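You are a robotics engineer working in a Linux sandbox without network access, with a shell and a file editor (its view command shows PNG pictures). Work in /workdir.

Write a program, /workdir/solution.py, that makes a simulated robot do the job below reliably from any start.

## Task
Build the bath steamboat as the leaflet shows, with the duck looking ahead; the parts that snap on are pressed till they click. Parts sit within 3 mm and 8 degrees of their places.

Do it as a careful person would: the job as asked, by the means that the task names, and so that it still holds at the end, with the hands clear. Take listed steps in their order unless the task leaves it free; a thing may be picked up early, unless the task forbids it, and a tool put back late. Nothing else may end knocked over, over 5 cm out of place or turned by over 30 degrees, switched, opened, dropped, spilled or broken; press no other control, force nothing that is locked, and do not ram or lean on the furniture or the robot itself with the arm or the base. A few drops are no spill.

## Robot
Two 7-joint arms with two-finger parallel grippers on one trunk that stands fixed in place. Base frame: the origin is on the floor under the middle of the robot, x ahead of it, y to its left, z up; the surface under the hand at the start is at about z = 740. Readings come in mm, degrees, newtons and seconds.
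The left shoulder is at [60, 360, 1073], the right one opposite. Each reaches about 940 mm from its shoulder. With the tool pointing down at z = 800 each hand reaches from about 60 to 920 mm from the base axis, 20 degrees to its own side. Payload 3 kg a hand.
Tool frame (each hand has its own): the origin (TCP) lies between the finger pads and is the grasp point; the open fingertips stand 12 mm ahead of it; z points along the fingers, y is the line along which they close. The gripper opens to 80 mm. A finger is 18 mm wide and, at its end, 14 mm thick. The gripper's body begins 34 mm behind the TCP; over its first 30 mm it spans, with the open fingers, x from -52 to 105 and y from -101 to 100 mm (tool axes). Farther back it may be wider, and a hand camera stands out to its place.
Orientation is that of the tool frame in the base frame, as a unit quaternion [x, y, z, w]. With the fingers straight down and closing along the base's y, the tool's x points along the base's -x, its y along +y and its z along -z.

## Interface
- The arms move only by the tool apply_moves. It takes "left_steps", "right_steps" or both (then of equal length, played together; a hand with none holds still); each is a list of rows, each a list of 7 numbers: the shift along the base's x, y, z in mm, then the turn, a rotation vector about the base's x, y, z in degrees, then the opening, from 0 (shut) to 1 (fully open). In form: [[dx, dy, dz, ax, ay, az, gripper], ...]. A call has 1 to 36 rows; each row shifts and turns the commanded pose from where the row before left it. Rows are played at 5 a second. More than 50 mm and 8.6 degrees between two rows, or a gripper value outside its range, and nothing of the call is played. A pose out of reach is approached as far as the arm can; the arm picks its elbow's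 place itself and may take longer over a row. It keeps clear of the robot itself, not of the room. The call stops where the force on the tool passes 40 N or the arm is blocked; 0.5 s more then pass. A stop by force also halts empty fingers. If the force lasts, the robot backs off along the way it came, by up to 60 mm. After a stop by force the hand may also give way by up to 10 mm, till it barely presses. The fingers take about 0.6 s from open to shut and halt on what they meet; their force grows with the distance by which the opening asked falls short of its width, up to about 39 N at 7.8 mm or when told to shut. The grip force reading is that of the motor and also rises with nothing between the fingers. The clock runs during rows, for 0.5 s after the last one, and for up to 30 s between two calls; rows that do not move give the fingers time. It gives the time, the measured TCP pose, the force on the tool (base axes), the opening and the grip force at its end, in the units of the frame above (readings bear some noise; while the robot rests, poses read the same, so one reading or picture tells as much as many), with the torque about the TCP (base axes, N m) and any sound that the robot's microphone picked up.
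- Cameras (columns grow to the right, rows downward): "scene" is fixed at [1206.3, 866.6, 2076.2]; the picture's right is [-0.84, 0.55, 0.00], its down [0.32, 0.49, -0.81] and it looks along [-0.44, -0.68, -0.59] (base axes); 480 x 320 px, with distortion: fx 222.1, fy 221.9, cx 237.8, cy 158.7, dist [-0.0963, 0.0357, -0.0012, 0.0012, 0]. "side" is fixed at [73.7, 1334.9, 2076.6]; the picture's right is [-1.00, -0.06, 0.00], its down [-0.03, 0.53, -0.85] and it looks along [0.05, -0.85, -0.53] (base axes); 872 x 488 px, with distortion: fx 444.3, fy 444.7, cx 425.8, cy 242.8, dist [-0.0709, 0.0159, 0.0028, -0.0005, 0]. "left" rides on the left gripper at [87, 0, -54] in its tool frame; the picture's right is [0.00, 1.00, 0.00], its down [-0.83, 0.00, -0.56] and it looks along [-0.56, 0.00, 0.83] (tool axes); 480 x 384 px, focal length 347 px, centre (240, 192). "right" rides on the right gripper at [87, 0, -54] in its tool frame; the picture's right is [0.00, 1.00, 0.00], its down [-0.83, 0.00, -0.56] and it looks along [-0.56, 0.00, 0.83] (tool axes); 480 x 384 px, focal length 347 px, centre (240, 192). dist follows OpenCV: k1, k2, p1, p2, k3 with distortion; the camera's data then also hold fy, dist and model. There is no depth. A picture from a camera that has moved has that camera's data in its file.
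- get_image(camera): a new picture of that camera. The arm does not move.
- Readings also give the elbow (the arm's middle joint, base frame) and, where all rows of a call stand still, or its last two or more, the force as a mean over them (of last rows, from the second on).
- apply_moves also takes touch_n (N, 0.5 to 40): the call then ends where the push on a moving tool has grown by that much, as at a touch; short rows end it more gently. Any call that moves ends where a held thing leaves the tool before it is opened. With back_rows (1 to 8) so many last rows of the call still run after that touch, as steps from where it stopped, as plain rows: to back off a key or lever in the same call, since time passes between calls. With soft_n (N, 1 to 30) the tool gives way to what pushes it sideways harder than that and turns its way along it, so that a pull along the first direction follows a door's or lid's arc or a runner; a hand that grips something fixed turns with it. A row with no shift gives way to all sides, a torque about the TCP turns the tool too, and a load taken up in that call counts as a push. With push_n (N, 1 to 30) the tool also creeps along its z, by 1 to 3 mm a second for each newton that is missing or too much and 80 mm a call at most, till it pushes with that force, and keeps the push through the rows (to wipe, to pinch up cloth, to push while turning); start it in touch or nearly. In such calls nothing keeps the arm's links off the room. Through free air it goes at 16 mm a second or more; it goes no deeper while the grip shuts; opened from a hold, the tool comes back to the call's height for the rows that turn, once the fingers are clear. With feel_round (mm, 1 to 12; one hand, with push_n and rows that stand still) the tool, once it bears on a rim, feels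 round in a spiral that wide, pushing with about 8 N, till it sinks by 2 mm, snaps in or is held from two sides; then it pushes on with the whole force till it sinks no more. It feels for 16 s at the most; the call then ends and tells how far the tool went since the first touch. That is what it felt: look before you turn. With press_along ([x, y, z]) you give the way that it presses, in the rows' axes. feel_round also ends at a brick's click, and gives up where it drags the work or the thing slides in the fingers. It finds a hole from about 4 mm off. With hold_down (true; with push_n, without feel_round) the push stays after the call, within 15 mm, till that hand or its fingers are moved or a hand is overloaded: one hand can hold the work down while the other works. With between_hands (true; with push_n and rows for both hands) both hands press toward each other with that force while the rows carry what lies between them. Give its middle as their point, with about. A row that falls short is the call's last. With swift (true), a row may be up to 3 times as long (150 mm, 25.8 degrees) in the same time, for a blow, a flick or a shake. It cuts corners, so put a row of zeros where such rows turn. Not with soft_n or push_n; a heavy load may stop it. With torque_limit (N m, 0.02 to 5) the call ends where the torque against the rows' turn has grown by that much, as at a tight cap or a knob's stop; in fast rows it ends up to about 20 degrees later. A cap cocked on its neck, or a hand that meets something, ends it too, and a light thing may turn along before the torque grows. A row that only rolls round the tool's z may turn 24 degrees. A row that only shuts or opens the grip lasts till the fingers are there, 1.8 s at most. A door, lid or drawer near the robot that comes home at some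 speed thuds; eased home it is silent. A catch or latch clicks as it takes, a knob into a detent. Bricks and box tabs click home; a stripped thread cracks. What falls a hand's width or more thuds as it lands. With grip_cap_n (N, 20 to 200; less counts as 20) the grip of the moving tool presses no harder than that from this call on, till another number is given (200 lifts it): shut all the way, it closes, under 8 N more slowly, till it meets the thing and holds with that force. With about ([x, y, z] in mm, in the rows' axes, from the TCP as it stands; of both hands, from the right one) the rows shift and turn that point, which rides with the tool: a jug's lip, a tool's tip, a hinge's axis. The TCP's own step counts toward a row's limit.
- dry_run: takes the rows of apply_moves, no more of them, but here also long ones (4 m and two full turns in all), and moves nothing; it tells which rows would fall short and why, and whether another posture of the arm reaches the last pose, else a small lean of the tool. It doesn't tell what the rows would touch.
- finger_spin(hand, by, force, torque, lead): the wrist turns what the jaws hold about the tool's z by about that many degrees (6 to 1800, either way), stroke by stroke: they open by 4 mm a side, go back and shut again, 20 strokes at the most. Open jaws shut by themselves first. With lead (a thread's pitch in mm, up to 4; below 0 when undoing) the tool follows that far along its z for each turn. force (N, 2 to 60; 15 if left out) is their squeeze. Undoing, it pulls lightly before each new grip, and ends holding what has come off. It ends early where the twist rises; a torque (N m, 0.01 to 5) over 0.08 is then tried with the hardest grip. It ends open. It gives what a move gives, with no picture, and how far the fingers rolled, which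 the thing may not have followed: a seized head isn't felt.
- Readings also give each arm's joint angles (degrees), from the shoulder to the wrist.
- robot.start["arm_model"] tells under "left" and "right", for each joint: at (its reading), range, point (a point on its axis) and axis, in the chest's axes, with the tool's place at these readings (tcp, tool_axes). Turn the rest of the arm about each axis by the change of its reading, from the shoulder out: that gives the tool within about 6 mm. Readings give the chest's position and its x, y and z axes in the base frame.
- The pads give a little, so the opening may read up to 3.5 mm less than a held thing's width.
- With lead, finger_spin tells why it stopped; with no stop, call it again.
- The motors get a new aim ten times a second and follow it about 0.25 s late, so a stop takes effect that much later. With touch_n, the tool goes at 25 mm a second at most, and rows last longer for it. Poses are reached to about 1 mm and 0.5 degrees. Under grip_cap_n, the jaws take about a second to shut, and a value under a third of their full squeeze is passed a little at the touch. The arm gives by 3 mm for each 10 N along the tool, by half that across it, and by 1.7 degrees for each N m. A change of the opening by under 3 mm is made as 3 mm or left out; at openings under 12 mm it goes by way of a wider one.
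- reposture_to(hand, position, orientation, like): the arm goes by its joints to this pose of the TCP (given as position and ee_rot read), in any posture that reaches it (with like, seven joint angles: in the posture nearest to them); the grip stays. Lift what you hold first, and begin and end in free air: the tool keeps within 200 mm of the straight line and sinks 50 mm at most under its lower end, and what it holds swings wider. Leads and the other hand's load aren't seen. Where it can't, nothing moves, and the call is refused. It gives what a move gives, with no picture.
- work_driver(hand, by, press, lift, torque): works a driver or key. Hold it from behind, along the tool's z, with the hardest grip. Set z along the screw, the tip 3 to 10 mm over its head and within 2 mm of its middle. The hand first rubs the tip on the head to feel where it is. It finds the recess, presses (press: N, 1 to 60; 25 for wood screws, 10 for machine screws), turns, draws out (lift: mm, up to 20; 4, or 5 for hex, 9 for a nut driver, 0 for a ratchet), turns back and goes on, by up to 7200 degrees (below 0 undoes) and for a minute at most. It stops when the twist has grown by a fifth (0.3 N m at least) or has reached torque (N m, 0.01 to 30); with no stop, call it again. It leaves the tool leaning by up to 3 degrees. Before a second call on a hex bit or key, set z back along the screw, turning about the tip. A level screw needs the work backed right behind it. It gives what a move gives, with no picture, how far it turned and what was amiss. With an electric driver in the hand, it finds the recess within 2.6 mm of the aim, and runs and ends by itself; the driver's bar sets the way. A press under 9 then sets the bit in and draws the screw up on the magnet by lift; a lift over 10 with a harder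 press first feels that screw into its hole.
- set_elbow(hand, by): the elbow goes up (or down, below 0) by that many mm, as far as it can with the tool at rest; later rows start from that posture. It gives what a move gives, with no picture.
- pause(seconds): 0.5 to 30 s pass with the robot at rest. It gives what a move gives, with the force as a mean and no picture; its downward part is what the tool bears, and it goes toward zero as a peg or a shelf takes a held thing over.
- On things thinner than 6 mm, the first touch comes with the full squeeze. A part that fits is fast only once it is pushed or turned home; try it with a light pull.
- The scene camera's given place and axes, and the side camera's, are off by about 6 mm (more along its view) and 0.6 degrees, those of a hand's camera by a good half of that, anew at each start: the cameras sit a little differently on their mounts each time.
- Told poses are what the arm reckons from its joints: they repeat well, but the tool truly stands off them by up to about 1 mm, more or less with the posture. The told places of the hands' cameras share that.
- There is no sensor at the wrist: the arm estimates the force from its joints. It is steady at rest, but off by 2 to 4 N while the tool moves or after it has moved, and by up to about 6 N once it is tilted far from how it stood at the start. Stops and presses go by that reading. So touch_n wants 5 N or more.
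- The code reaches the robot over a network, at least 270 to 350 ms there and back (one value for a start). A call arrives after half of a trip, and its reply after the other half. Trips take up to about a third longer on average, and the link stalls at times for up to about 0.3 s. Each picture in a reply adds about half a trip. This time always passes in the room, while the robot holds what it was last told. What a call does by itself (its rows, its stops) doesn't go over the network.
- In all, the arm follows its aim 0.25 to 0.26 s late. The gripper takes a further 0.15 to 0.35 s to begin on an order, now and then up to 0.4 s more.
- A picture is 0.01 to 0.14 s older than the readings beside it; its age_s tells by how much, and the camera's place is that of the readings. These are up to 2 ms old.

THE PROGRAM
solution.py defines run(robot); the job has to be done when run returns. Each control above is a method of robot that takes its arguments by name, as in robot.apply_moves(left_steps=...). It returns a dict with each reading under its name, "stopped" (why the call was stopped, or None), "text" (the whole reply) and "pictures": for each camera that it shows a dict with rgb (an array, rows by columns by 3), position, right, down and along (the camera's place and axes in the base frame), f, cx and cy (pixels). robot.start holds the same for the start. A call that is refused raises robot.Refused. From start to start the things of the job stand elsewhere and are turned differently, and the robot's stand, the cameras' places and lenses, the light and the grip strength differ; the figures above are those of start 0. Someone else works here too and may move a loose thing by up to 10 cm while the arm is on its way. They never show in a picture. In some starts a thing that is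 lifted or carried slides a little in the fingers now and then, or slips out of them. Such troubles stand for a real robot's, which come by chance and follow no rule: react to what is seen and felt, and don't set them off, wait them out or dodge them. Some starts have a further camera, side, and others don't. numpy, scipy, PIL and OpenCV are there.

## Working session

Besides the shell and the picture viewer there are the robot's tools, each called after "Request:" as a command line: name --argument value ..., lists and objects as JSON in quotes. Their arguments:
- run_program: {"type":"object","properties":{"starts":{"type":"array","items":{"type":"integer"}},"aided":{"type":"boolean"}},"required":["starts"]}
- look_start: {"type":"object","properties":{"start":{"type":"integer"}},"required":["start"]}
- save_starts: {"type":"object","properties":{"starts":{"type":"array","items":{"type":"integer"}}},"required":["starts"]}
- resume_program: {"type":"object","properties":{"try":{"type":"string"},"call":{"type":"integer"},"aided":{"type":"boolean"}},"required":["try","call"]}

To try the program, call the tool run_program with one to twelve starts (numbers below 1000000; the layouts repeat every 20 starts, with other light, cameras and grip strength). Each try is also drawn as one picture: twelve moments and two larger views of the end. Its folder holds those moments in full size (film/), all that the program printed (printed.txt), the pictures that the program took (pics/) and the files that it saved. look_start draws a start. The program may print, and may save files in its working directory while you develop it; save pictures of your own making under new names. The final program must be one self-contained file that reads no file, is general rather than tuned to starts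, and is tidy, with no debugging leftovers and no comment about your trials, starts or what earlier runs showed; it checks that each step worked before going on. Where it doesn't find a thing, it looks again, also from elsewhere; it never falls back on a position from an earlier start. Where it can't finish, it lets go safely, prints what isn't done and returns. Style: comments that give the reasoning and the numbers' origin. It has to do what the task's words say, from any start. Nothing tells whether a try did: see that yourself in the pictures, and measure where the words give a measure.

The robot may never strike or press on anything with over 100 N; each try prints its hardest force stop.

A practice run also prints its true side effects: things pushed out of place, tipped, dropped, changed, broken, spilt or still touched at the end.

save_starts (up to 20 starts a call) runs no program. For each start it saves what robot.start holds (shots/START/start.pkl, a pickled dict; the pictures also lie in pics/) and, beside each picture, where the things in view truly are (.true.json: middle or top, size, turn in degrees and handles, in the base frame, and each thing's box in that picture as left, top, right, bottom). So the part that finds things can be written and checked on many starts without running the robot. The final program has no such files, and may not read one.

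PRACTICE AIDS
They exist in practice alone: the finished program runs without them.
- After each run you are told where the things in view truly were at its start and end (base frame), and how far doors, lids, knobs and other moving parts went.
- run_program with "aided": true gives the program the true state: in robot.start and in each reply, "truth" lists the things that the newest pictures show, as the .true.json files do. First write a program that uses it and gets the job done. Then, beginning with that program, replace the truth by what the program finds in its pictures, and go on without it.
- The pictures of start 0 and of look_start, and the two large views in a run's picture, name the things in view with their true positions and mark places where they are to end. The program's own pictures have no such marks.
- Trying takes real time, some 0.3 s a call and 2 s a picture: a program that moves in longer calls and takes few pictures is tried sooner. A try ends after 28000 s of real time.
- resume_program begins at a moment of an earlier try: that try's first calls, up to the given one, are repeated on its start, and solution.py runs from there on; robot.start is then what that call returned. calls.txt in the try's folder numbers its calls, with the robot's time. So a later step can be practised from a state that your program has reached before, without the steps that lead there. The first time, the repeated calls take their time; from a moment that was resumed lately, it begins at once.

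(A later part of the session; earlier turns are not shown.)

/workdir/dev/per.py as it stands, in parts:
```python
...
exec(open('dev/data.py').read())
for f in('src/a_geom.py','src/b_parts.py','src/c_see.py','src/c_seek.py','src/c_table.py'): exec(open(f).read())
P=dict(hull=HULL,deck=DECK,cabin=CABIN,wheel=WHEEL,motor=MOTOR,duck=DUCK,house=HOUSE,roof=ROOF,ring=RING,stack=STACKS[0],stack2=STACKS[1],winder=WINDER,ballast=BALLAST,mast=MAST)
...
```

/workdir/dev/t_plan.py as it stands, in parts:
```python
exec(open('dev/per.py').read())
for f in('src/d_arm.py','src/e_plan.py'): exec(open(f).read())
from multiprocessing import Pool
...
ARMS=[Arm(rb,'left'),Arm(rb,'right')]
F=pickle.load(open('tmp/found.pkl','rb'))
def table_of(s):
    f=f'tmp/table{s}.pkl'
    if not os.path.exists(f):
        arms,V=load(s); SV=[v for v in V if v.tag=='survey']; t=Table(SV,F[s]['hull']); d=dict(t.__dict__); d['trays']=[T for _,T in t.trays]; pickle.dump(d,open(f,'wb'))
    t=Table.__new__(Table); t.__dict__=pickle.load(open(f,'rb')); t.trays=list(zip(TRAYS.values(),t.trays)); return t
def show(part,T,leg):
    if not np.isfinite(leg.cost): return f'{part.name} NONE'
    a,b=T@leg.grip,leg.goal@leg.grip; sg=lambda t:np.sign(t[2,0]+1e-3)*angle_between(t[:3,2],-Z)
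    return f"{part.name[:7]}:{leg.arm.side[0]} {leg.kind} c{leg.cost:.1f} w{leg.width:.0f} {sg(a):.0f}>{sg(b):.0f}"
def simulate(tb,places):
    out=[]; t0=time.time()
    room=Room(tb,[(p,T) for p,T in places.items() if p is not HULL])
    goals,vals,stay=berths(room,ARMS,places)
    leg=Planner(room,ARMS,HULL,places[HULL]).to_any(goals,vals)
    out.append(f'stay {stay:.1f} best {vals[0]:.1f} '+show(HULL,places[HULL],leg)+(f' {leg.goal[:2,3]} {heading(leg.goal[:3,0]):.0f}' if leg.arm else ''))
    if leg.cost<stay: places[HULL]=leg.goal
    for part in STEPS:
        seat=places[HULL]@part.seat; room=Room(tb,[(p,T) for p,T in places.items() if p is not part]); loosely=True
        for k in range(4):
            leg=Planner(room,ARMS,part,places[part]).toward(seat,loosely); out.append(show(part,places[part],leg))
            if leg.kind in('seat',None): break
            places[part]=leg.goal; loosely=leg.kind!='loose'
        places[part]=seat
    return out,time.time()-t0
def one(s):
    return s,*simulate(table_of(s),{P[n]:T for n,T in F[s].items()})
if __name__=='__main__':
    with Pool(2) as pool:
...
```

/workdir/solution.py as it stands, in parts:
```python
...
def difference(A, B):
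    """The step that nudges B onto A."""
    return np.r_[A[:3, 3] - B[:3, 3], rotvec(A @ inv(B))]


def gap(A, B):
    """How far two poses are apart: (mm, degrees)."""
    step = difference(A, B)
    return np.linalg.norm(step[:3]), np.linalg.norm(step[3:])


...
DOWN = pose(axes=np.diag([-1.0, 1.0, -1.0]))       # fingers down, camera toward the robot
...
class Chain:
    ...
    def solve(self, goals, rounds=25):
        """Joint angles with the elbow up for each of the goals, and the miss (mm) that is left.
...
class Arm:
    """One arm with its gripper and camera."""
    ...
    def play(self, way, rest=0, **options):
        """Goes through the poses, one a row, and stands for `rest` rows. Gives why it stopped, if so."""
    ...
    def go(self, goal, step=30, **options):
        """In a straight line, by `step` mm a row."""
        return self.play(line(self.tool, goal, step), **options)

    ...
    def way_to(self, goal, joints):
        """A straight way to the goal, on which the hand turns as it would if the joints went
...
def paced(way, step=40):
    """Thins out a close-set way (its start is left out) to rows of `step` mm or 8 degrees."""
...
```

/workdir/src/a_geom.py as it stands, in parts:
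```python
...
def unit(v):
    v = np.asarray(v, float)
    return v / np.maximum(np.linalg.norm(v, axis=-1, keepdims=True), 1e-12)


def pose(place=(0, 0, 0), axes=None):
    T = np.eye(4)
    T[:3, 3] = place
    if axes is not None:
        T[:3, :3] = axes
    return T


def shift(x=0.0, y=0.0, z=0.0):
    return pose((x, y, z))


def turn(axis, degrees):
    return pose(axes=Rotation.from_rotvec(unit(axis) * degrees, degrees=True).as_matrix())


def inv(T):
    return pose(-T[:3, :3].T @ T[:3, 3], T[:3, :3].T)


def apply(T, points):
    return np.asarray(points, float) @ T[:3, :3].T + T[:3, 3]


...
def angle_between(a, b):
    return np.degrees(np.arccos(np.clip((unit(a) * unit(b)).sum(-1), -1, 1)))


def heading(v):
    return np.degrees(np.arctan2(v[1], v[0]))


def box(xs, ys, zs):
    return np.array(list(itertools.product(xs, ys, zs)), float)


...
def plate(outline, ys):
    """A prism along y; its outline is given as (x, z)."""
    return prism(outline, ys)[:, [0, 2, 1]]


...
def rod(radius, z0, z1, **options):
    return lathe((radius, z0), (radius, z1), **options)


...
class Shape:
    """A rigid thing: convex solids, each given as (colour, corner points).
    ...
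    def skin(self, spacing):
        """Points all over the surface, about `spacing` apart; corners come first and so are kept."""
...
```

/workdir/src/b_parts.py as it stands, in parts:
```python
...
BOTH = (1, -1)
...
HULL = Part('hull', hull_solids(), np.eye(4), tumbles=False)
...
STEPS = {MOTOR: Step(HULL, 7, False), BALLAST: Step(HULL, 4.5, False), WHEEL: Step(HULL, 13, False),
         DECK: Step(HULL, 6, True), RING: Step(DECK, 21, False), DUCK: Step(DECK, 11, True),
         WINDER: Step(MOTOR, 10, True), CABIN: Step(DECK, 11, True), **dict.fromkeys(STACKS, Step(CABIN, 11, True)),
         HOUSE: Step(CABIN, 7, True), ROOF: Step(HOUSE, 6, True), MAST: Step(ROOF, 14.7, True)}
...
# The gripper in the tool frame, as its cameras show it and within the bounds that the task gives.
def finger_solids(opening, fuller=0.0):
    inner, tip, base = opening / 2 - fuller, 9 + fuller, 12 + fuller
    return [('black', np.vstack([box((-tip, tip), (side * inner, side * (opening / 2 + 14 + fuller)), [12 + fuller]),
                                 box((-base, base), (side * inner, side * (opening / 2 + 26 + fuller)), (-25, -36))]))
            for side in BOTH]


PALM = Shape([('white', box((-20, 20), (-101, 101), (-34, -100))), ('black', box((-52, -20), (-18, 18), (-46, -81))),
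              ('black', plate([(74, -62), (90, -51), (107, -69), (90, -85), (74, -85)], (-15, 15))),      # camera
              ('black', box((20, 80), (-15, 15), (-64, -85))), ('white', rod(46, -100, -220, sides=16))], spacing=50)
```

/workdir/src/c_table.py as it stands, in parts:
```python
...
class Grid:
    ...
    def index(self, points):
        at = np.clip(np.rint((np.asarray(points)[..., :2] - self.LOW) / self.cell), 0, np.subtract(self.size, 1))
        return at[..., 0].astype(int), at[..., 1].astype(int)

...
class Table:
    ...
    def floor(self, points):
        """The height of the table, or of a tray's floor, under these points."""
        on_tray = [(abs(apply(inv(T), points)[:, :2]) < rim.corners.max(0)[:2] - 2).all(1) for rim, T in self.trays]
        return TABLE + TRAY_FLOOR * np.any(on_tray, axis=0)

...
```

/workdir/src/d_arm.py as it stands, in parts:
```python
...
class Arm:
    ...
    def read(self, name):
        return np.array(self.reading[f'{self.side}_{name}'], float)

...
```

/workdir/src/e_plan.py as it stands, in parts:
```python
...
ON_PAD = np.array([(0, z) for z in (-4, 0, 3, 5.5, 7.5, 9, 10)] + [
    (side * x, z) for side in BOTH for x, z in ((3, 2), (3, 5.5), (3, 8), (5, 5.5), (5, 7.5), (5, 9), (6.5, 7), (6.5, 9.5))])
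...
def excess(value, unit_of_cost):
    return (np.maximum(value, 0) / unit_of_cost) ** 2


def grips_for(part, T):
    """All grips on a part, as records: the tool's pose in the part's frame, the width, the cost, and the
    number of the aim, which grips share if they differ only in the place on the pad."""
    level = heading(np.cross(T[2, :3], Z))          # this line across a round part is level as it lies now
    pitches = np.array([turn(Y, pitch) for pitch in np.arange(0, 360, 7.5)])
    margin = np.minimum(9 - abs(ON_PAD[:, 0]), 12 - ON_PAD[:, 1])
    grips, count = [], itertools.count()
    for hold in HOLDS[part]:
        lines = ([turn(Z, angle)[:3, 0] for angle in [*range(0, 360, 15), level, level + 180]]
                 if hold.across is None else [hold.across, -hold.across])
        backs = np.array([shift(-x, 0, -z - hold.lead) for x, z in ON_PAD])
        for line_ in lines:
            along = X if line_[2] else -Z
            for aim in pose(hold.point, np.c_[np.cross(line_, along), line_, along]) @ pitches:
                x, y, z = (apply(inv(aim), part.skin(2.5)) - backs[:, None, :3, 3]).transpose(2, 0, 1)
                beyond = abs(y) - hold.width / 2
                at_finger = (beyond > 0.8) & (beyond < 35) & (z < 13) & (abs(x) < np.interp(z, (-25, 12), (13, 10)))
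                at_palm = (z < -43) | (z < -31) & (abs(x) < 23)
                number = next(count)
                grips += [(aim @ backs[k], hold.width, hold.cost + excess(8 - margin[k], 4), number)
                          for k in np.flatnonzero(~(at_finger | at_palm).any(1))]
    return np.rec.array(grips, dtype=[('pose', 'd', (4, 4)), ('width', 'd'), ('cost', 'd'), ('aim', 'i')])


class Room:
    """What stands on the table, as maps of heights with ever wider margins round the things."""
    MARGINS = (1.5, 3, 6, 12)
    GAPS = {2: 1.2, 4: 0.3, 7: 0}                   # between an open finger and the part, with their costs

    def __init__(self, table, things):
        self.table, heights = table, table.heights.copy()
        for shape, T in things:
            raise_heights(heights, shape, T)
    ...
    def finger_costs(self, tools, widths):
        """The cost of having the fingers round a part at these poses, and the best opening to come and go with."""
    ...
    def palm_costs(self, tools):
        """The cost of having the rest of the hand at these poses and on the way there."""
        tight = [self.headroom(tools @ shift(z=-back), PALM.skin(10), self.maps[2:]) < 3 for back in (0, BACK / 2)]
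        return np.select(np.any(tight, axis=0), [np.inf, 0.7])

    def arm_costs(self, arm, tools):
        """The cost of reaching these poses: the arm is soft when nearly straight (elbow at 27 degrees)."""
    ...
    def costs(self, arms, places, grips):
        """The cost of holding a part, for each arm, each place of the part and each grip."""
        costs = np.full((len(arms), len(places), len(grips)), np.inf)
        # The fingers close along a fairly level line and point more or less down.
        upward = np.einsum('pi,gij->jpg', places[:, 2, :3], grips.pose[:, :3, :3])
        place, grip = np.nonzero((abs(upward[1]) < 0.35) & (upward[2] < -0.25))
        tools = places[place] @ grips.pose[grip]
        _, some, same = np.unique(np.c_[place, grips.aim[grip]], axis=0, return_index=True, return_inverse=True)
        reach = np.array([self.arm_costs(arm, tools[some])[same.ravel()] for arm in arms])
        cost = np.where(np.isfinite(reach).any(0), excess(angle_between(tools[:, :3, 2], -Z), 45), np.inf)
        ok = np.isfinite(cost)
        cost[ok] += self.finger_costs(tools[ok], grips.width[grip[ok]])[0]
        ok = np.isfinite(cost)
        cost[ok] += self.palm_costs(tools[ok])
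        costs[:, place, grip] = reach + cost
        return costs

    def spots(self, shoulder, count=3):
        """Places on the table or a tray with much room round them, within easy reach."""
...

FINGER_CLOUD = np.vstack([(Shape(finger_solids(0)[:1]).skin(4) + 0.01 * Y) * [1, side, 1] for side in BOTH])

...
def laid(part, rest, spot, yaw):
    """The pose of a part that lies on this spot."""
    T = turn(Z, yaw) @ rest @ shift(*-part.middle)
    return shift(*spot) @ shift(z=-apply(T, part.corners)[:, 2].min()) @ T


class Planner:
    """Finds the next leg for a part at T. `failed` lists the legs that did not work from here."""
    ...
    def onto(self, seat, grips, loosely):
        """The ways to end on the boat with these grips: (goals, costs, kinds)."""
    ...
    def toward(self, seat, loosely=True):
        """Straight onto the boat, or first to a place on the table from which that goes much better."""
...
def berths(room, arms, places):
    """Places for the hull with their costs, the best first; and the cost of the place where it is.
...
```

View /workdir/tmp/v.png

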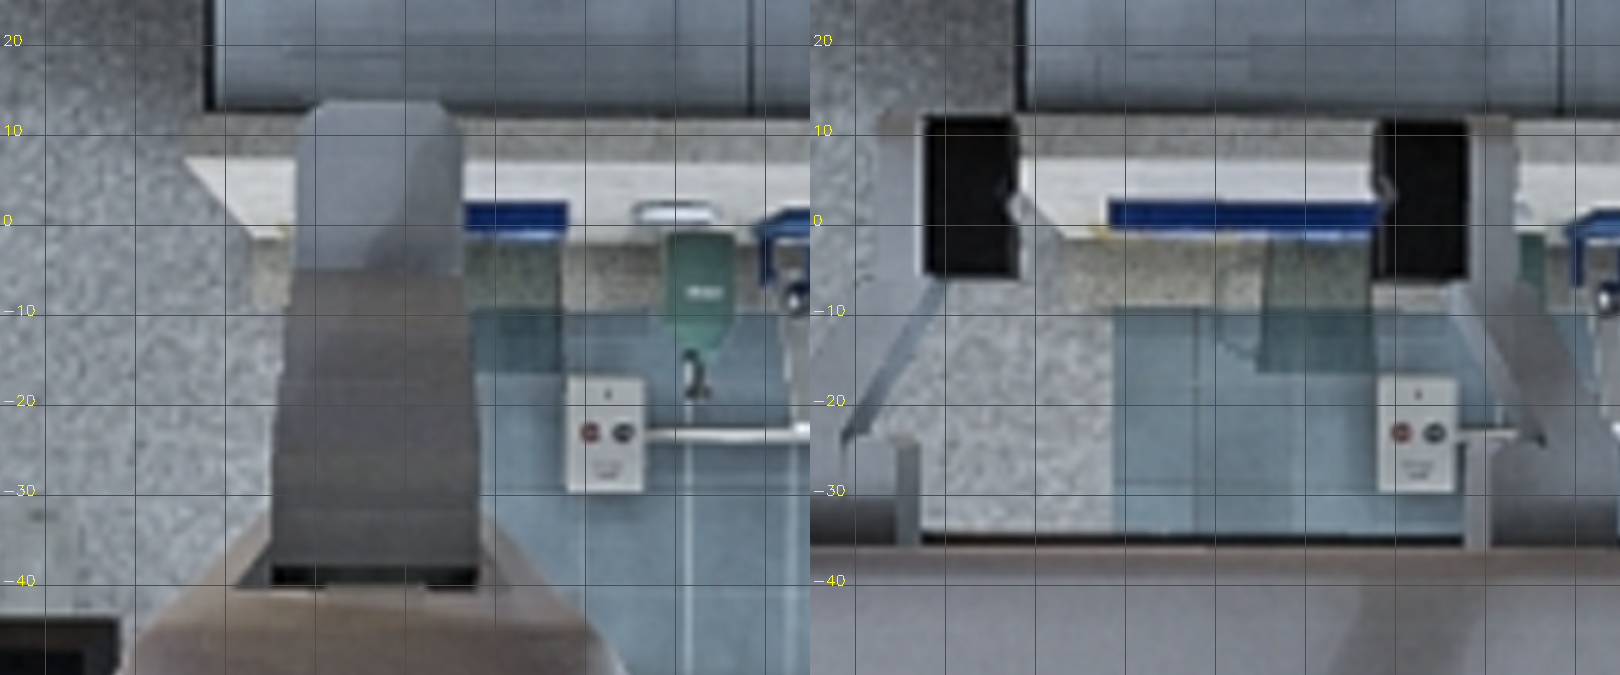

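```bash
cd /workdir && python3 - <<'E'
p='src/b_parts.py'; s=open(p).read()
a=s.index("def finger_solids"); 
s=s[:a]+'''def finger_solids(opening, fuller=0.0):
    def section(half_x, inner, outer, z, side):
        return box((-half_x - fuller, half_x + fuller), side * (opening / 2 + np.array([inner - fuller, outer + fuller])), [z])
    return [('black', np.vstack([section(*a, side), section(*b, side)])) for side in BOTH for a, b in (
        [(8.8, 0, 14.5, 12 + fuller), (8.8, 0, 15, -6)], [(9, 6, 15, -6), (10.5, 16, 26, -24)],
        [(11, 10, 26, -24), (11, 10, 26, -36)])]


PALM = Shape([('white', box((-20, 20), (-101, 101), (-34, -135))), ('black', box((-52, -20), (-18, 18), (-46, -81))),
              ('black', plate([(74, -62), (90, -51), (107, -69), (90, -85), (74, -80)], (-15, 15))),      # camera
              ('black', plate([(20, -95), (78, -66), (84, -80), (20, -112)], (-7, 7))),                   # its stalk
              ('white', rod(46, -105, -220, sides=16))], spacing=50)
'''
open(p,'w').write(s)
p='src/e_plan.py'; s=open(p).read()
s=s.replace("finger_solids(0)[:1]","finger_solids(0)[:3]")
open(p,'w').write(s)
E
cat > dev/dbg_plan.py <<'E'
exec(open('dev/t_plan.py').read().split("if __name__")[0])
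s=int(sys.argv[1]); name=sys.argv[2]; tb=table_of(s); places={P[n]:T for n,T in F[s].items()}
room=Room(tb,[(p,T) for p,T in places.items() if p is not HULL]); places[HULL]=berths(room,ARMS,places)[0][0]; part=P[name]
for p in STEPS:
    if p is part: break
    places[p]=places[HULL]@p.seat
room=Room(tb,[(p,T) for p,T in places.items() if p is not part]); T=places[part]; seat=places[HULL]@part.seat
G=grips_for(part,T); print(len(G),'up',T[2,:3],'low',apply(T,part.corners)[:,2].min())
def table(T,G,tag):
    tools=T@G.pose; ok=(abs(tools[:,2,1])<.35)&(tools[:,2,2]<-.25); tools=tools[ok]; g=G[ok]
    f=room.finger_costs(tools,g.width)[0]; pa=room.palm_costs(tools); a=np.min([room.arm_costs(x,tools) for x in ARMS],0)
    tilt=np.round(np.sign(tools[:,2,0])*angle_between(tools[:,:3,2],-Z)/3)*3
    print(tag)
    for w in np.unique(g.width):
        o=[]
        for t in np.unique(tilt[g.width==w]):
            m=(g.width==w)&(tilt==t); o.append(f"{t:.0f}:{(f+g.cost)[m].min():.1f}/{pa[m].min():.1f}/{a[m].min():.1f}".replace('inf','x'))
        print('  w',w,' '.join(o))
table(T,G,'pick'); 
pl=Planner(room,ARMS,part,T); 
table(shift(z=3*STEPS[part].snaps)@seat,G,'seat')
print(show(part,T,pl.toward(seat)))
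E
export OMP_NUM_THREADS=1 OPENBLAS_NUM_THREADS=1; for a in "0 motor" "0 winder" "4 duck" "0 mast" "4 mast"; do echo == $a; python3 dev/dbg_plan.py $a; done
```

```text
== 0 motor
4404 up [-0.  0.  1.] low 744.0906034143063
pick
  w 32.0 -75:0.7/x/0.0 -69:0.3/x/0.0 -66:0.9/x/x -60:0.9/x/0.0 -54:0.9/x/0.0 -51:0.8/x/x -45:0.9/x/0.0 -39:1.0/x/0.0 -36:0.9/0.7/x -30:0.8/0.0/0.0 -24:0.8/0.0/0.0 -21:0.8/0.0/x -15:0.2/0.0/0.0 -9:0.1/0.0/0.0 -6:0.1/0.0/1.0 0:0.1/0.0/0.0 6:0.1/0.0/0.0 9:0.1/0.0/0.0 15:0.2/0.0/0.0 21:0.8/0.0/0.0 24:0.8/0.0/0.0 30:0.9/0.0/0.0 36:0.8/x/0.0 39:1.0/0.0/0.0 45:0.8/0.0/0.0 51:0.9/x/0.0 54:0.9/x/0.0 60:0.9/x/0.0 66:0.9/x/0.0 69:0.3/x/0.0 75:0.7/x/0.0
  w 38.0 -75:0.5/x/x -69:0.5/x/x -66:0.5/x/x -60:0.5/x/x -54:0.5/x/x -51:0.5/x/x -45:0.5/x/x -39:0.5/x/2.3 -36:0.5/0.7/7.6 -30:0.5/0.0/0.2 -24:0.5/0.0/0.0 -21:0.5/0.0/1.5 -15:0.5/0.0/0.0 -9:0.5/0.0/0.0 -6:0.5/0.0/0.0 0:0.5/0.0/0.0 6:0.5/0.0/0.0 9:0.5/0.0/0.0 15:0.5/0.0/0.0 21:0.5/0.0/1.5 24:0.5/0.0/0.0 30:0.5/0.0/0.2 36:0.5/0.0/7.6 39:0.5/x/2.3 45:0.5/x/x 51:0.5/x/x 54:0.5/x/x 60:0.5/x/x 66:0.5/x/x 69:0.5/x/x 75:0.5/x/x
seat
  w 32.0 -75:x/x/0.2 -66:x/x/0.0 -60:x/x/0.0 -54:3.6/x/0.0 -45:3.3/0.0/0.0 -39:2.7/0.0/0.0 -30:1.9/0.0/0.0 -21:1.8/0.0/0.0 -15:1.7/0.0/0.0 -9:1.7/0.0/0.0 0:1.7/0.0/0.0 9:1.7/0.0/0.0 15:1.7/0.0/0.0 21:1.8/0.0/0.0 30:1.8/0.0/0.0 36:1.9/0.0/0.0 45:2.7/0.0/0.0 54:3.6/0.0/0.0 60:x/x/0.0 66:x/x/0.0 75:x/x/0.1
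  w 38.0 -75:x/x/x -66:x/x/x -60:x/x/x -54:x/x/x -45:x/0.0/2.8 -39:x/0.0/0.7 -30:x/0.0/0.0 -21:x/0.0/0.0 -15:x/0.0/0.0 -9:x/0.0/0.0 0:x/0.0/0.0 9:x/0.0/0.0 15:x/0.0/0.0 21:x/0.0/0.0 30:x/0.0/0.0 36:x/0.0/0.0 45:x/0.0/0.0 54:x/0.7/0.0 60:x/x/0.0 66:x/x/0.0 75:x/x/0.0
motor:l seat c1.8 w32 0>0
== 0 winder
15950 up [-0.    0.97 -0.23] low 740.3089669690929
pick
  w 13.8 -69:x/x/0.2 -63:5.7/x/0.0 -57:3.4/x/x -54:4.2/x/0.0 -51:2.5/x/x -48:4.2/x/0.0 -45:x/x/2.9 -42:2.5/x/0.0 -39:2.9/0.0/0.0 -36:2.5/x/3.8 -33:2.9/0.0/0.0 -27:2.5/x/0.0 -24:3.2/0.0/0.0 -21:1.8/0.0/0.0 -18:2.6/0.0/0.0 -15:x/0.0/0.0 -12:1.8/x/0.0 -9:1.9/x/0.0 -6:1.8/x/0.0 -3:1.8/x/0.0 3:1.8/x/0.0 6:1.8/x/0.0 9:1.9/x/0.0 12:1.8/x/0.0 15:x/0.0/0.0 18:2.6/0.0/0.0 21:1.8/0.0/0.0 24:3.2/0.0/0.0 27:2.5/x/0.0 33:2.9/0.0/0.0 36:2.5/x/0.3 39:2.9/0.0/0.0 42:2.5/x/0.0 45:x/0.0/0.0 48:3.8/x/0.0 51:2.5/x/0.1 54:4.2/x/0.0 57:3.4/x/0.0 63:5.7/x/0.0 69:x/x/0.2
  w 34.2 -72:2.1/x/x -69:5.6/x/0.1 -66:2.4/x/x -63:5.6/x/0.0 -57:2.4/x/x -54:4.1/x/0.0 -51:2.4/x/x -48:4.1/x/0.0 -42:2.4/x/9.9 -39:3.2/x/0.0 -36:2.1/x/4.6 -33:2.8/x/0.0 -27:2.1/x/1.1 -24:2.5/x/0.0 -21:2.1/x/0.2 -18:2.2/x/0.0 -12:2.1/x/0.1 -9:2.2/x/0.0 -6:1.6/x/0.0 -3:1.5/x/0.0 3:1.5/x/0.0 6:1.6/x/0.0 9:2.2/x/0.0 12:2.1/x/0.1 18:2.2/x/0.0 21:2.1/x/0.2 24:2.5/x/0.0 27:2.1/x/0.3 33:2.9/x/0.0 36:2.1/x/0.3 39:3.2/x/0.0 42:2.4/x/0.2 48:4.1/x/0.0 51:2.4/x/0.1 54:4.1/x/0.0 57:2.4/x/0.0 63:5.6/x/0.0 66:2.4/x/0.0 69:5.6/x/0.1 72:2.1/x/0.0
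seat
  w 5.0 -75:0.2/x/0.0 -66:1.0/x/0.0 -60:1.0/0.7/0.0 -54:1.0/0.0/0.0 -45:1.0/0.0/0.0 -39:1.0/0.0/0.0 -30:1.0/0.0/0.0 -21:0.8/0.0/0.0 -15:0.2/0.0/0.0 -9:0.1/0.0/0.0 0:0.1/0.0/0.0 9:0.1/0.0/0.0 15:0.2/0.0/0.0 21:0.8/0.0/0.0 30:1.0/0.0/0.0 36:1.0/0.0/0.0 45:1.0/0.0/0.0 54:1.0/0.0/0.0 60:1.0/x/0.0 66:1.0/x/0.0 75:0.2/x/0.0
  w 13.8 -75:2.0/x/0.0 -66:2.0/x/0.0 -60:2.0/x/0.0 -54:2.0/0.0/0.0 -45:2.1/0.0/0.0 -39:2.2/0.0/0.0 -30:2.1/0.0/0.0 -21:2.1/0.0/0.0 -15:2.0/0.0/0.0 -9:2.0/0.0/0.0 0:2.0/0.0/0.0 9:2.0/0.0/0.0 15:2.1/0.0/0.0 21:2.2/0.0/0.0 24:2.1/0.0/0.0 30:2.2/0.0/0.0 36:2.1/0.0/0.0 45:2.0/0.0/0.0 54:2.8/0.0/0.0 60:2.2/0.0/0.0 66:2.0/0.7/0.0 75:3.0/0.7/0.0
  w 34.2 -75:0.5/x/x -66:0.5/x/x -60:0.5/0.0/x -54:0.5/0.0/x -45:0.5/0.0/2.6 -39:0.5/0.0/0.5 -30:0.5/0.0/0.0 -21:0.5/0.0/0.0 -15:0.5/0.0/0.0 -9:0.5/0.0/0.0 0:0.5/0.0/0.0 9:0.5/0.0/0.0 15:0.5/0.0/0.0 21:0.5/0.0/0.0 30:0.5/0.0/0.0 36:0.5/0.0/0.0 45:0.5/0.0/0.0 54:0.5/0.0/0.0 60:0.5/0.0/0.0 66:0.5/0.0/0.0 75:0.5/0.0/0.0
winder NONE
== 4 duck
5192 up [ 0.22  0.93 -0.3 ] low 736.3948240719775
pick
  w 36.0 -72:x/x/x -66:x/x/x -63:x/x/9.1 -57:x/x/4.2 -51:x/x/x -48:x/x/2.5 -42:x/x/1.3 -36:x/x/0.4 -30:x/0.0/0.0 -24:x/x/x -21:x/0.0/0.0 -18:x/0.0/0.0 -15:x/0.7/0.9 -12:x/0.0/0.1 12:x/0.0/0.1 15:x/0.7/0.9 18:x/0.0/0.0 21:x/0.0/0.0 24:x/x/x 30:x/0.0/0.0 36:x/0.0/0.4 42:x/0.0/1.3 48:x/x/2.5 51:x/x/x 57:x/x/4.2 63:x/x/9.1 66:x/x/x 72:x/x/x
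  w 40.6 -75:x/x/x -69:x/x/0.0 -66:x/x/x -63:x/x/0.0 -60:x/x/x -57:x/x/0.0 -54:x/x/x -48:x/x/0.0 -45:x/x/x -42:x/x/0.1 -39:x/x/x -36:x/x/0.3 -33:x/x/x -30:x/x/0.4 -27:x/0.7/x -24:x/x/0.4 -21:x/0.7/0.3 -18:x/0.7/0.1 18:x/0.7/0.0 21:x/0.7/0.0 24:x/x/0.4 27:x/0.7/0.0 30:x/x/0.4 33:x/x/0.0 36:x/x/0.3 39:x/x/0.0 42:x/x/0.1 45:x/x/0.2 48:x/x/0.0 54:x/x/1.1 57:x/x/0.0 60:x/x/x 63:x/x/0.0 66:x/x/x 69:x/x/0.0 75:x/x/x
seat
  w 27.2 -75:0.0/x/0.0 -66:0.1/x/0.0 -60:0.1/0.0/0.0 -54:0.1/0.0/0.0 -45:0.1/0.0/0.0 -39:0.1/0.0/0.0 -30:0.1/0.0/0.0 -21:0.1/0.0/0.0 -15:0.0/0.0/0.0 -9:0.0/0.0/0.0 0:0.0/0.0/0.0 9:0.0/0.0/0.0 15:0.0/0.0/0.0 24:0.1/0.0/0.0 30:0.1/0.0/0.0 36:0.1/0.0/0.0 45:0.1/0.0/0.0 54:0.1/0.0/0.0 60:0.1/0.0/0.0 66:0.1/0.0/0.0 75:0.0/0.0/0.0
  w 36.0 -75:0.8/x/x -66:0.8/x/3.7 -60:1.5/0.0/1.8 -54:1.5/0.0/0.5 -45:2.4/0.0/0.3 45:2.4/0.0/0.3 54:1.5/0.0/0.5 60:1.5/0.0/0.7 66:0.8/0.0/1.9 75:0.8/0.0/x
duck NONE
== 0 mast
25310 up [-0.41  0.91 -0.09] low 739.0999564952064
pick
  w 12.8 -72:x/x/x -69:x/x/x -66:x/x/x -63:x/x/x -60:x/x/x -57:x/x/x -54:x/x/x -51:x/x/x -48:x/x/3.4 -45:x/x/x -42:x/x/x -39:x/x/0.9 -36:x/0.0/x -33:x/x/0.3 -30:x/0.0/x -27:x/0.0/0.1 -24:x/0.0/0.0 -21:x/0.0/0.0 -18:x/0.0/0.6 -15:x/0.0/2.0 -12:x/0.0/0.7 -9:x/0.0/2.6 -6:x/0.0/0.9 -3:x/0.0/x 3:x/0.0/x 6:x/0.0/0.9 9:x/0.0/2.6 12:x/0.0/0.7 15:x/0.0/2.0 18:x/0.0/0.6 21:x/0.0/0.0 24:x/0.0/0.0 27:x/0.0/0.0 30:x/0.0/x 33:x/0.0/0.0 36:x/0.0/0.0 39:x/0.7/0.9 42:x/0.0/x 45:x/x/0.0 48:x/x/1.7 51:x/0.0/0.1 54:x/x/3.3 57:x/x/0.6 60:x/x/x 63:x/x/2.1 66:x/x/x 69:x/x/x 72:x/x/x
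  w 69.5 -72:x/x/x -69:x/x/x -66:x/x/x -63:x/x/x -57:x/x/x -54:x/x/x -51:x/x/6.1 -48:x/x/x -42:x/x/2.4 -39:x/x/x -36:x/x/1.0 -33:x/0.0/x -27:x/0.0/0.2 -24:x/0.0/x -21:x/0.0/0.0 -18:x/0.0/x -15:x/0.0/0.1 -12:x/0.0/x -6:x/0.0/1.0 6:x/0.0/2.5 12:x/0.0/x 15:x/0.0/2.3 18:x/0.0/x 21:x/0.0/2.9 24:x/0.0/x 27:x/0.0/x 33:x/0.0/x 36:x/0.0/x 39:x/0.0/x 42:x/x/x 48:x/0.7/x 51:x/x/x 54:x/x/x 57:x/x/x 63:x/x/x 66:x/x/x 69:x/x/x 72:x/x/x
seat
  w 6.0 -75:0.0/0.0/0.0 -66:0.0/0.0/0.0 -60:0.1/0.0/0.0 -54:0.1/0.0/0.0 -45:0.1/0.0/0.0 -39:0.1/0.0/0.0 -30:0.1/0.0/0.0 -21:0.0/0.0/0.0 -15:0.0/0.0/0.0 -9:0.0/0.0/0.0 0:0.0/0.0/0.0 9:0.0/0.0/0.0 15:0.0/0.0/0.0 21:0.0/0.0/0.0 30:0.1/0.0/0.0 36:0.1/0.0/0.0 45:0.1/0.0/0.0 54:0.1/0.0/0.0 60:0.1/0.0/0.0 66:0.0/0.0/0.0 75:0.0/0.0/0.0
  w 12.8 -75:0.2/0.0/0.0 -66:0.2/0.0/0.0 -60:0.2/0.0/0.0 -54:0.2/0.0/0.0 -45:0.2/0.0/0.0 -39:0.8/0.0/0.0 -30:1.0/0.0/0.0 30:1.0/0.0/0.0 36:0.8/0.0/0.0 39:0.8/0.0/0.0 45:0.2/0.0/0.0 54:0.2/0.0/0.0 60:0.2/0.0/0.0 66:0.2/0.0/0.0 75:0.2/0.0/0.0
mast NONE
== 4 mast
25308 up [0.34 0.9  0.28] low 739.5142678605969
pick
  w 12.8 -72:x/x/x -69:3.9/x/x -63:x/x/x -57:x/x/x -54:x/x/x -51:x/x/x -48:x/x/x -45:x/x/1.3 -42:x/x/1.3 -39:x/0.0/2.4 -36:3.9/0.0/0.9 -33:x/0.0/x -30:3.9/0.0/0.9 -27:x/0.0/1.5 -24:x/0.0/2.4 -21:3.6/0.0/x -18:5.1/0.0/x -15:3.6/0.0/x -12:3.9/0.0/x -9:3.6/0.0/x -6:3.9/0.0/x -3:3.9/0.0/x 3:3.9/0.0/x 6:3.9/0.0/x 9:3.6/0.0/x 12:3.9/0.0/x 15:3.6/0.0/x 18:5.1/0.0/x 21:3.6/0.0/x 24:x/0.0/2.4 27:x/0.0/1.5 30:3.6/0.0/0.9 33:x/0.0/x 36:3.9/0.0/0.9 39:x/0.0/2.4 42:x/x/1.3 45:x/x/1.3 48:4.2/0.0/x 51:x/x/x 54:3.9/0.0/x 57:x/x/x 63:3.6/x/x 69:3.6/x/x 72:x/x/x
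  w 69.5 -75:x/x/x -69:x/x/x -66:x/x/x -63:x/x/x -60:x/x/x -57:x/x/x -54:x/x/x -48:x/x/x -45:x/x/x -42:x/x/x -39:x/0.0/x -36:x/0.0/x -33:x/0.0/x -30:x/0.0/x -27:x/0.0/x -24:x/0.0/x -21:x/0.0/x -18:x/0.0/x 18:x/0.0/x 21:x/0.0/x 24:x/0.0/x 27:x/0.0/x 30:x/0.0/x 33:x/0.0/x 36:x/0.0/x 39:x/0.0/x 42:x/0.0/x 45:x/0.0/x 48:x/0.0/x 54:x/x/x 57:x/x/x 60:x/x/x 63:x/x/x 66:x/x/x 69:x/x/x 75:x/x/x
seat
  w 6.0 -75:0.0/0.0/0.0 -66:0.0/0.0/0.0 -60:0.1/0.0/0.0 -54:0.1/0.0/0.0 -45:0.1/0.0/0.0 -39:0.1/0.0/0.0 -30:0.1/0.0/0.0 -21:0.0/0.0/0.0 -15:0.0/0.0/0.0 -9:0.0/0.0/0.0 0:0.0/0.0/0.0 9:0.0/0.0/0.0 15:0.0/0.0/0.0 24:0.0/0.0/0.0 30:0.1/0.0/0.0 36:0.1/0.0/0.0 45:0.1/0.0/0.0 54:0.1/0.0/0.0 60:0.1/0.0/0.0 66:0.0/0.0/0.0 75:0.0/0.0/0.0
  w 12.8 -75:0.2/0.0/0.0 -66:0.2/0.0/0.0 -60:0.2/0.0/0.0 -54:0.2/0.0/0.0 -45:0.2/0.0/0.0 -39:0.8/0.0/0.0 -30:1.0/0.0/0.0 30:1.0/0.0/0.0 36:0.8/0.0/0.0 45:0.2/0.0/0.0 54:0.2/0.0/0.0 60:0.2/0.0/0.0 66:0.2/0.0/0.0 75:0.2/0.0/0.0
mast:r loose c11.9 w13 36>-38
```

```bash
cd /workdir && python3 - <<'E'
p='src/e_plan.py'; s=open(p).read()
a=s.index("def grips_for"); b=s.index("class Room")
s=s[:a]+'''def closing_lines(hold, up):
    """The lines along which the fingers can close on a hold, with their costs. One is made level for the
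    way the part lies now, since near the floor a slanted line would keep one finger too high."""
    if hold.across is None:
        lines = [(turn(Z, angle)[:3, 0], 0) for angle in [*range(0, 180, 15), heading(np.cross(up, Z))]]
    else:
        level = unit(hold.across - up * (up @ hold.across))
        skew = angle_between(level, hold.across)
        lines = [(hold.across, 0)] + [(level, excess(skew, 15))] * int(2 < skew < 18)
    return [(side * line_, cost) for line_, cost in lines for side in BOTH]


def grips_for(part, up):
    """All grips on a part, as records: the tool's pose in the part's frame, the width, the cost, and the
    number of the aim, which grips share if they differ only in the place on the pad."""
    pitches = np.array([turn(Y, pitch) for pitch in np.arange(0, 360, 5)])
    margin = np.minimum(9 - abs(ON_PAD[:, 0]), 12 - ON_PAD[:, 1])
    grips, count = [], itertools.count()
    for hold in HOLDS[part]:
        backs = np.array([shift(-x, 0, -z - hold.lead) for x, z in ON_PAD])
        for across, cost in closing_lines(hold, up):
            side = unit(np.cross(across, X if abs(across[2]) > 0.5 else -Z))
            for aim in pose(hold.point, np.c_[side, across, np.cross(side, across)]) @ pitches:
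                x, y, z = (apply(inv(aim), part.skin(2.5)) - backs[:, None, :3, 3]).astype('f').transpose(2, 0, 1)
                beyond = abs(y) - hold.width / 2
                at_finger = (beyond > 0.8) & (beyond < 35) & (z < 13) & (abs(x) < 10.5)
                at_palm = (z < -43) | (z < -31) & (abs(x) < 23)
                number = next(count)
                grips += [(aim @ backs[k], hold.width, hold.cost + cost + excess(8 - margin[k], 4), number)
                          for k in np.flatnonzero(~(at_finger | at_palm).any(1))]
    return np.rec.array(grips, dtype=[('pose', 'd', (4, 4)), ('width', 'd'), ('cost', 'd'), ('aim', 'i')])


'''+s[b:]
s=s.replace("grips_for(part, T)\n","grips_for(part, T[2, :3])\n").replace("upward[2] < -0.25","upward[2] < -0.08")
open(p,'w').write(s)
E
sed -i 's/G=grips_for(part,T);/G=grips_for(part,T[2,:3]);/; s/tools\[:,2,2\]<-.25/tools[:,2,2]<-.08/' dev/dbg_plan.py
python3 - <<'E'
p='/workdir/dev/t_plan.py'; s=open(p).read()
s=s.replace("def one(s):\n    return s,*simulate(table_of(s),{P[n]:T for n,T in F[s].items()})","""def up(tb,p,T):
    c=apply(T,p.corners); return shift(z=max(0,(tb.floor(c)-c[:,2]).max()))@T
def one(s):
    tb=table_of(s); return s,*simulate(tb,{P[n]:up(tb,P[n],T) for n,T in F[s].items()})""")
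s=s.replace("out.append(show(part,places[part],leg))\n","out+=[show(part,places[part],leg)]*bool(leg.cost>2.6)\n")
open(p,'w').write(s)
E
export OMP_NUM_THREADS=1 OPENBLAS_NUM_THREADS=1; time python3 dev/t_plan.py "range(8)"
```

```text
0 (25s) stay 17.4 best 1.1 hull:r table c1.1 w3 -5>-5 [640. -20.] -120 | ballast:l table c7.9 w50 -0>0 | ring:r seat c3.6 w37 5>5 | duck:r loose c7.8 w36 -27>75 | winder NONE | stack:r table c12.8 w17 -30>-30 | stack:r loose c6.1 w17 -15>75 | stack:r table c13.0 w44 -15>-15 | stack:r loose c5.8 w17 -35>55 | mast NONE
1 (32s) stay 7.5 best 0.5 hull:r table c0.5 w3 0>0 [640.  20.] -120 | ballast:l table c7.9 w50 -2>0 | ring:r seat c2.8 w37 0>0 | duck:r loose c8.5 w36 -30>80 | winder NONE | cabin:l table c7.7 w70 -19>-20 | stack:r table c13.0 w44 -5>-5 | stack:r loose c5.8 w17 -35>55 | stack:r table c13.1 w44 -15>-15 | stack:r loose c5.8 w17 -35>55 | mast NONE
2 (26s) stay 13.2 best 0.1 hull:l table c0.1 w3 1>0 [620.  20.] -90 | motor:l table c6.7 w38 0>0 | ballast:l seat c2.9 w20 1>0 | ring:r seat c3.6 w37 5>5 | duck NONE | winder NONE | stack:r loose c7.9 w17 -35>55 | stack:r table c13.3 w44 -10>-10 | stack:r loose c5.9 w17 -35>55 | mast:r table c16.8 w70 -4>-10 | mast:r loose c7.1 w13 -15>80
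3 (28s) stay 14.2 best 0.1 hull:l table c0.4 w3 -10>-10 [620.  20.] -90 | ballast:l table c10.0 w20 64>-35 | duck:r loose c7.4 w36 -30>70 | winder:l loose c10.8 w34 48>-55 | stack:r table c12.5 w44 -10>-10 | stack:r loose c6.0 w17 -30>60 | stack:r table c14.5 w44 10>10 | stack:r loose c5.9 w17 -35>55 | mast:r loose c5.6 w13 -27>50
4 (19s) stay 20.0 best 3.1 hull:r table c3.1 w3 -0>0 [660. -80.] -90 | ballast:l seat c6.7 w20 1>0 | ring:r seat c3.6 w37 5>5 | duck:r table c19.9 w36 33>27 | duck:r loose c6.4 w36 -35>65 | cabin:l seat c4.7 w46 16>15 | stack NONE | stack:r loose c6.0 w17 -30>60 | mast:r loose c11.1 w13 39>-35
5 (34s) stay 6.7 best 1.3 hull:r table c1.3 w3 0>0 [620. -80.] -90 | ballast:l table c7.9 w50 -1>0 | ring:r seat c3.8 w37 10>10 | duck:r loose c6.8 w36 -34>65 | cabin:l table c8.6 w70 -30>-30 | stack:r table c13.3 w44 -20>-20 | stack:r loose c5.8 w17 -35>55 | stack:r table c12.9 w44 -15>-15 | stack:r loose c5.8 w17 -35>55 | mast NONE
6 (39s) stay 3.4 best 0.3 hull:l table c0.3 w3 0>0 [640.   0.] -105 | motor:l seat c3.5 w32 0>0 | ballast:l seat c2.8 w20 2>0 | duck NONE | winder NONE | stack:r table c12.4 w44 -25>-25 | stack:r loose c5.4 w17 -35>55 | stack:r loose c7.1 w17 -30>60 | mast:r table c15.4 w70 -7>1 | mast:r loose c7.0 w13 -15>80
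7 (40s) stay 19.5 best 0.9 hull:l table c0.9 w3 1>0 [620. 100.] -90 | motor:l seat c2.6 w32 0>0 | ballast:l seat c3.0 w20 5>0 | duck:r loose c7.7 w36 -28>75 | winder NONE | stack:r table c12.9 w44 -10>-10 | stack:r loose c5.8 w17 -35>55 | stack:r loose c6.7 w17 -10>80 | mast NONE
real	2m18.077s
user	3m56.344s
sys	0m1.181s
```

```bash
cd /workdir && cat > dev/dbg2.py <<'E'
exec(open('dev/dbg_plan.py').read().split("G=grips_for")[0])
if len(sys.argv)>3: T=laid(part,part.rests[1],room.spots(ARMS[int(sys.argv[3])].chain.shoulder)[0],0); print('spots',room.spots(ARMS[int(sys.argv[3])].chain.shoulder))
c=apply(T,part.corners); T=shift(z=max(0,(tb.floor(c)-c[:,2]).max()))@T
G=grips_for(part,T[2,:3]); print('up',T[2,:3],T[:3,3])
tools=T@G.pose; ok=(abs(tools[:,2,1])<.35)&(tools[:,2,2]<-.08); tools=tools[ok]; g=G[ok]
f=room.finger_costs(tools,g.width)[0]+g.cost; pa=room.palm_costs(tools); a=np.min([room.arm_costs(x,tools) for x in ARMS],0)
pl=Planner(room,ARMS,part,T); sg=lambda t:np.sign(t[2,0]+1e-3)*angle_between(t[:3,2],-Z)
rows=[]
for aim in np.unique(g.aim):
    m=np.flatnonzero(g.aim==aim); k=m[f[m].argmin()]
    if abs(sg(tools[k]))>50 or g.pose[k][2,2]>0.1 and g.width[k]<40: continue
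    goals,cs,kinds=pl.onto(seat,g[[k]],True) if np.isfinite(f[k]) else (0,np.array([np.inf]),0)
    rows.append((g.width[k],round(abs(tools[k,2,1]),2),round(sg(tools[k])),round(sg(g.pose[k])),f[k],pa[k],a[k],cs.min()))
for r in sorted(rows):
    if np.isfinite(r[4]) and r[1]<.12: print('w%.0f slant%.2f %d>%d  f%.1f palm%.1f arm%.1f  seat %.1f'%r)
E
export OMP_NUM_THREADS=1 OPENBLAS_NUM_THREADS=1; python3 dev/dbg2.py 7 winder 0 | awk '{printf "%s%s", $0, (NR%2?" || ":"\n")}'
```

```text
spots [array([672, 428, 744]), array([644, 340, 744]), array([668, 604, 740])] || up [ 0.    0.97 -0.24] [672.   440.93 753.39]
w14 slant0.00 -49>55  f2.5 palminf arminf  seat 7.9 || w14 slant0.00 -49>55  f2.5 palminf arminf  seat 7.9
w14 slant0.00 -44>60  f2.5 palminf arminf  seat 8.4 || w14 slant0.00 -44>60  f2.5 palminf arminf  seat 8.4
w14 slant0.00 -39>65  f2.5 palminf arminf  seat inf || w14 slant0.00 -39>65  f2.5 palminf arminf  seat inf
w14 slant0.00 -34>70  f2.5 palm0.0 arminf  seat 12.2 || w14 slant0.00 -34>70  f2.5 palm0.0 arminf  seat 12.2
w14 slant0.00 -29>75  f2.5 palm0.0 arminf  seat inf || w14 slant0.00 -29>75  f2.5 palm0.0 arminf  seat inf
w14 slant0.00 -24>80  f2.5 palm0.0 arm3.1  seat inf || w14 slant0.00 -24>80  f2.5 palm0.0 arm3.1  seat inf
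w14 slant0.00 -19>85  f1.8 palm0.0 arm1.4  seat inf || w14 slant0.00 -19>85  f1.8 palm0.0 arm1.4  seat inf
w14 slant0.00 -14>90  f1.8 palm0.0 arm0.4  seat inf || w14 slant0.00 -14>90  f1.8 palm0.0 arm0.4  seat inf
w14 slant0.00 -9>95  f1.8 palm0.0 arm0.0  seat inf || w14 slant0.00 -9>95  f1.8 palm0.0 arm0.0  seat inf
w14 slant0.00 9>-95  f1.8 palm0.0 arm0.0  seat inf || w14 slant0.00 9>-95  f1.8 palm0.0 arm0.0  seat inf
w14 slant0.00 14>-90  f1.8 palm0.0 arm0.0  seat inf || w14 slant0.00 14>-90  f1.8 palm0.0 arm0.0  seat inf
w14 slant0.00 19>-85  f1.8 palm0.0 arm0.0  seat inf || w14 slant0.00 19>-85  f1.8 palm0.0 arm0.0  seat inf
w14 slant0.00 24>-80  f2.5 palm0.0 arm0.0  seat inf || w14 slant0.00 24>-80  f2.5 palm0.0 arm0.0  seat inf
w14 slant0.00 29>-75  f2.5 palm0.0 arm0.0  seat inf || w14 slant0.00 29>-75  f2.5 palm0.0 arm0.0  seat inf
w14 slant0.00 34>-70  f2.5 palm0.0 arm0.0  seat inf || w14 slant0.00 34>-70  f2.5 palm0.0 arm0.0  seat inf
w14 slant0.00 39>-65  f2.5 palm0.0 arm0.0  seat inf || w14 slant0.00 39>-65  f2.5 palm0.0 arm0.0  seat inf
w14 slant0.00 44>-60  f2.5 palm0.0 arm0.0  seat inf || w14 slant0.00 44>-60  f2.5 palm0.0 arm0.0  seat inf
w14 slant0.00 49>-55  f2.5 palm0.7 arm0.0  seat inf || w14 slant0.00 49>-55  f2.5 palm0.7 arm0.0  seat inf
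w34 slant0.00 -49>55  f2.4 palminf arminf  seat 4.5 || w34 slant0.00 -44>60  f2.4 palminf arminf  seat 4.9
w34 slant0.00 -39>65  f2.4 palminf arminf  seat 6.6 || w34 slant0.00 -34>70  f2.4 palm0.7 arminf  seat 7.8
w34 slant0.00 -29>75  f2.4 palm0.0 arminf  seat inf || w34 slant0.00 -24>80  f2.4 palm0.0 arm3.5  seat inf
w34 slant0.00 -19>85  f2.1 palm0.0 arm1.8  seat inf || w34 slant0.00 -14>90  f2.1 palm0.0 arm0.5  seat inf
w34 slant0.00 -9>95  f2.1 palm0.0 arm0.0  seat inf || w34 slant0.00 9>-95  f2.1 palm0.0 arm0.0  seat inf
w34 slant0.00 14>-90  f2.1 palm0.0 arm0.0  seat inf || w34 slant0.00 19>-85  f2.1 palm0.0 arm0.0  seat inf
w34 slant0.00 24>-80  f2.4 palm0.0 arm0.0  seat inf || w34 slant0.00 29>-75  f2.4 palm0.0 arm0.0  seat inf
w34 slant0.00 34>-70  f2.4 palm0.7 arm0.0  seat inf || w34 slant0.00 39>-65  f2.4 palminf arm0.0  seat inf
w34 slant0.00 44>-60  f2.4 palminf arm0.0  seat 7.9 || w34 slant0.00 49>-55  f2.4 palminf arm0.0  seat 7.2
```

```bash
cd /workdir
cat > dev/e7.py <<'E'
import pickle
np.set_printoptions(precision=1,suppress=True,linewidth=200)
def run(robot):
    A={s:Arm(robot,s) for s in('left','right')}; L,R=A['left'],A['right']
    def fly(a,T):
        q,e=a.chain.solve(T[None]); way=a.way_to(T,q[0])
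        st=a.play(paced(list(way)),rest=2); print(a.side,e,q[0].round(),a.read('joint angles').round(),np.array(gap(a.tool,T)),st)
    def frame(p,y,z): y,z=unit(y),unit(z); return pose(p,np.c_[np.cross(y,z),y,z])
    L.opening=14; R.opening=13
    fly(R,shift(500,-400,1020)@DOWN)
    GA=frame((0,5,1),(-1,0,0),(0,-.97,.23)); GB=frame((0,0,25),(0,1,0),(0,0,-1)); print(GA[:3,0])
    W=shift(680,60,880)@turn(X,52)
    fly(L,W@GA); fly(R,W@GB@shift(z=-62))
    robot.get_image(camera='right'); robot.get_image(camera='left')
    rows=[[*map(float,difference(W@GB@shift(z=-62+(k+1)*10),W@GB@shift(z=-62+k*10))),.16] for k in range(8)]
    r=robot.dry_run(right_steps=rows); print({k:v for k,v in r.items() if k!='pictures'})
    for b in(30,15,5,0,-5,-10):
        st=R.go(W@GB@shift(z=-b),step=8,rest=2,touch_n=8); print(b,st,difference(R.tool,W@GB@shift(z=-b)),R.read('wrist_force'),difference(L.tool,W@GA),L.read('wrist_force'),[l for l in R.reading['text'].split('\n') if not l.startswith(('left_','right_','chest','time'))])
        if b==0: robot.get_image(camera='right'); robot.get_image(camera='left'); robot.get_image(camera='side')
        if st: break
    r=robot.dry_run(right_steps=[[400.,0,0,0,0,0,.2],[400.,0,0,0,0,0,.2]]); print({k:v for k,v in r.items() if k!='pictures'})
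E
cat src/[a-d]*.py dev/e7.py > solution.py
```

```text
(no output)
```

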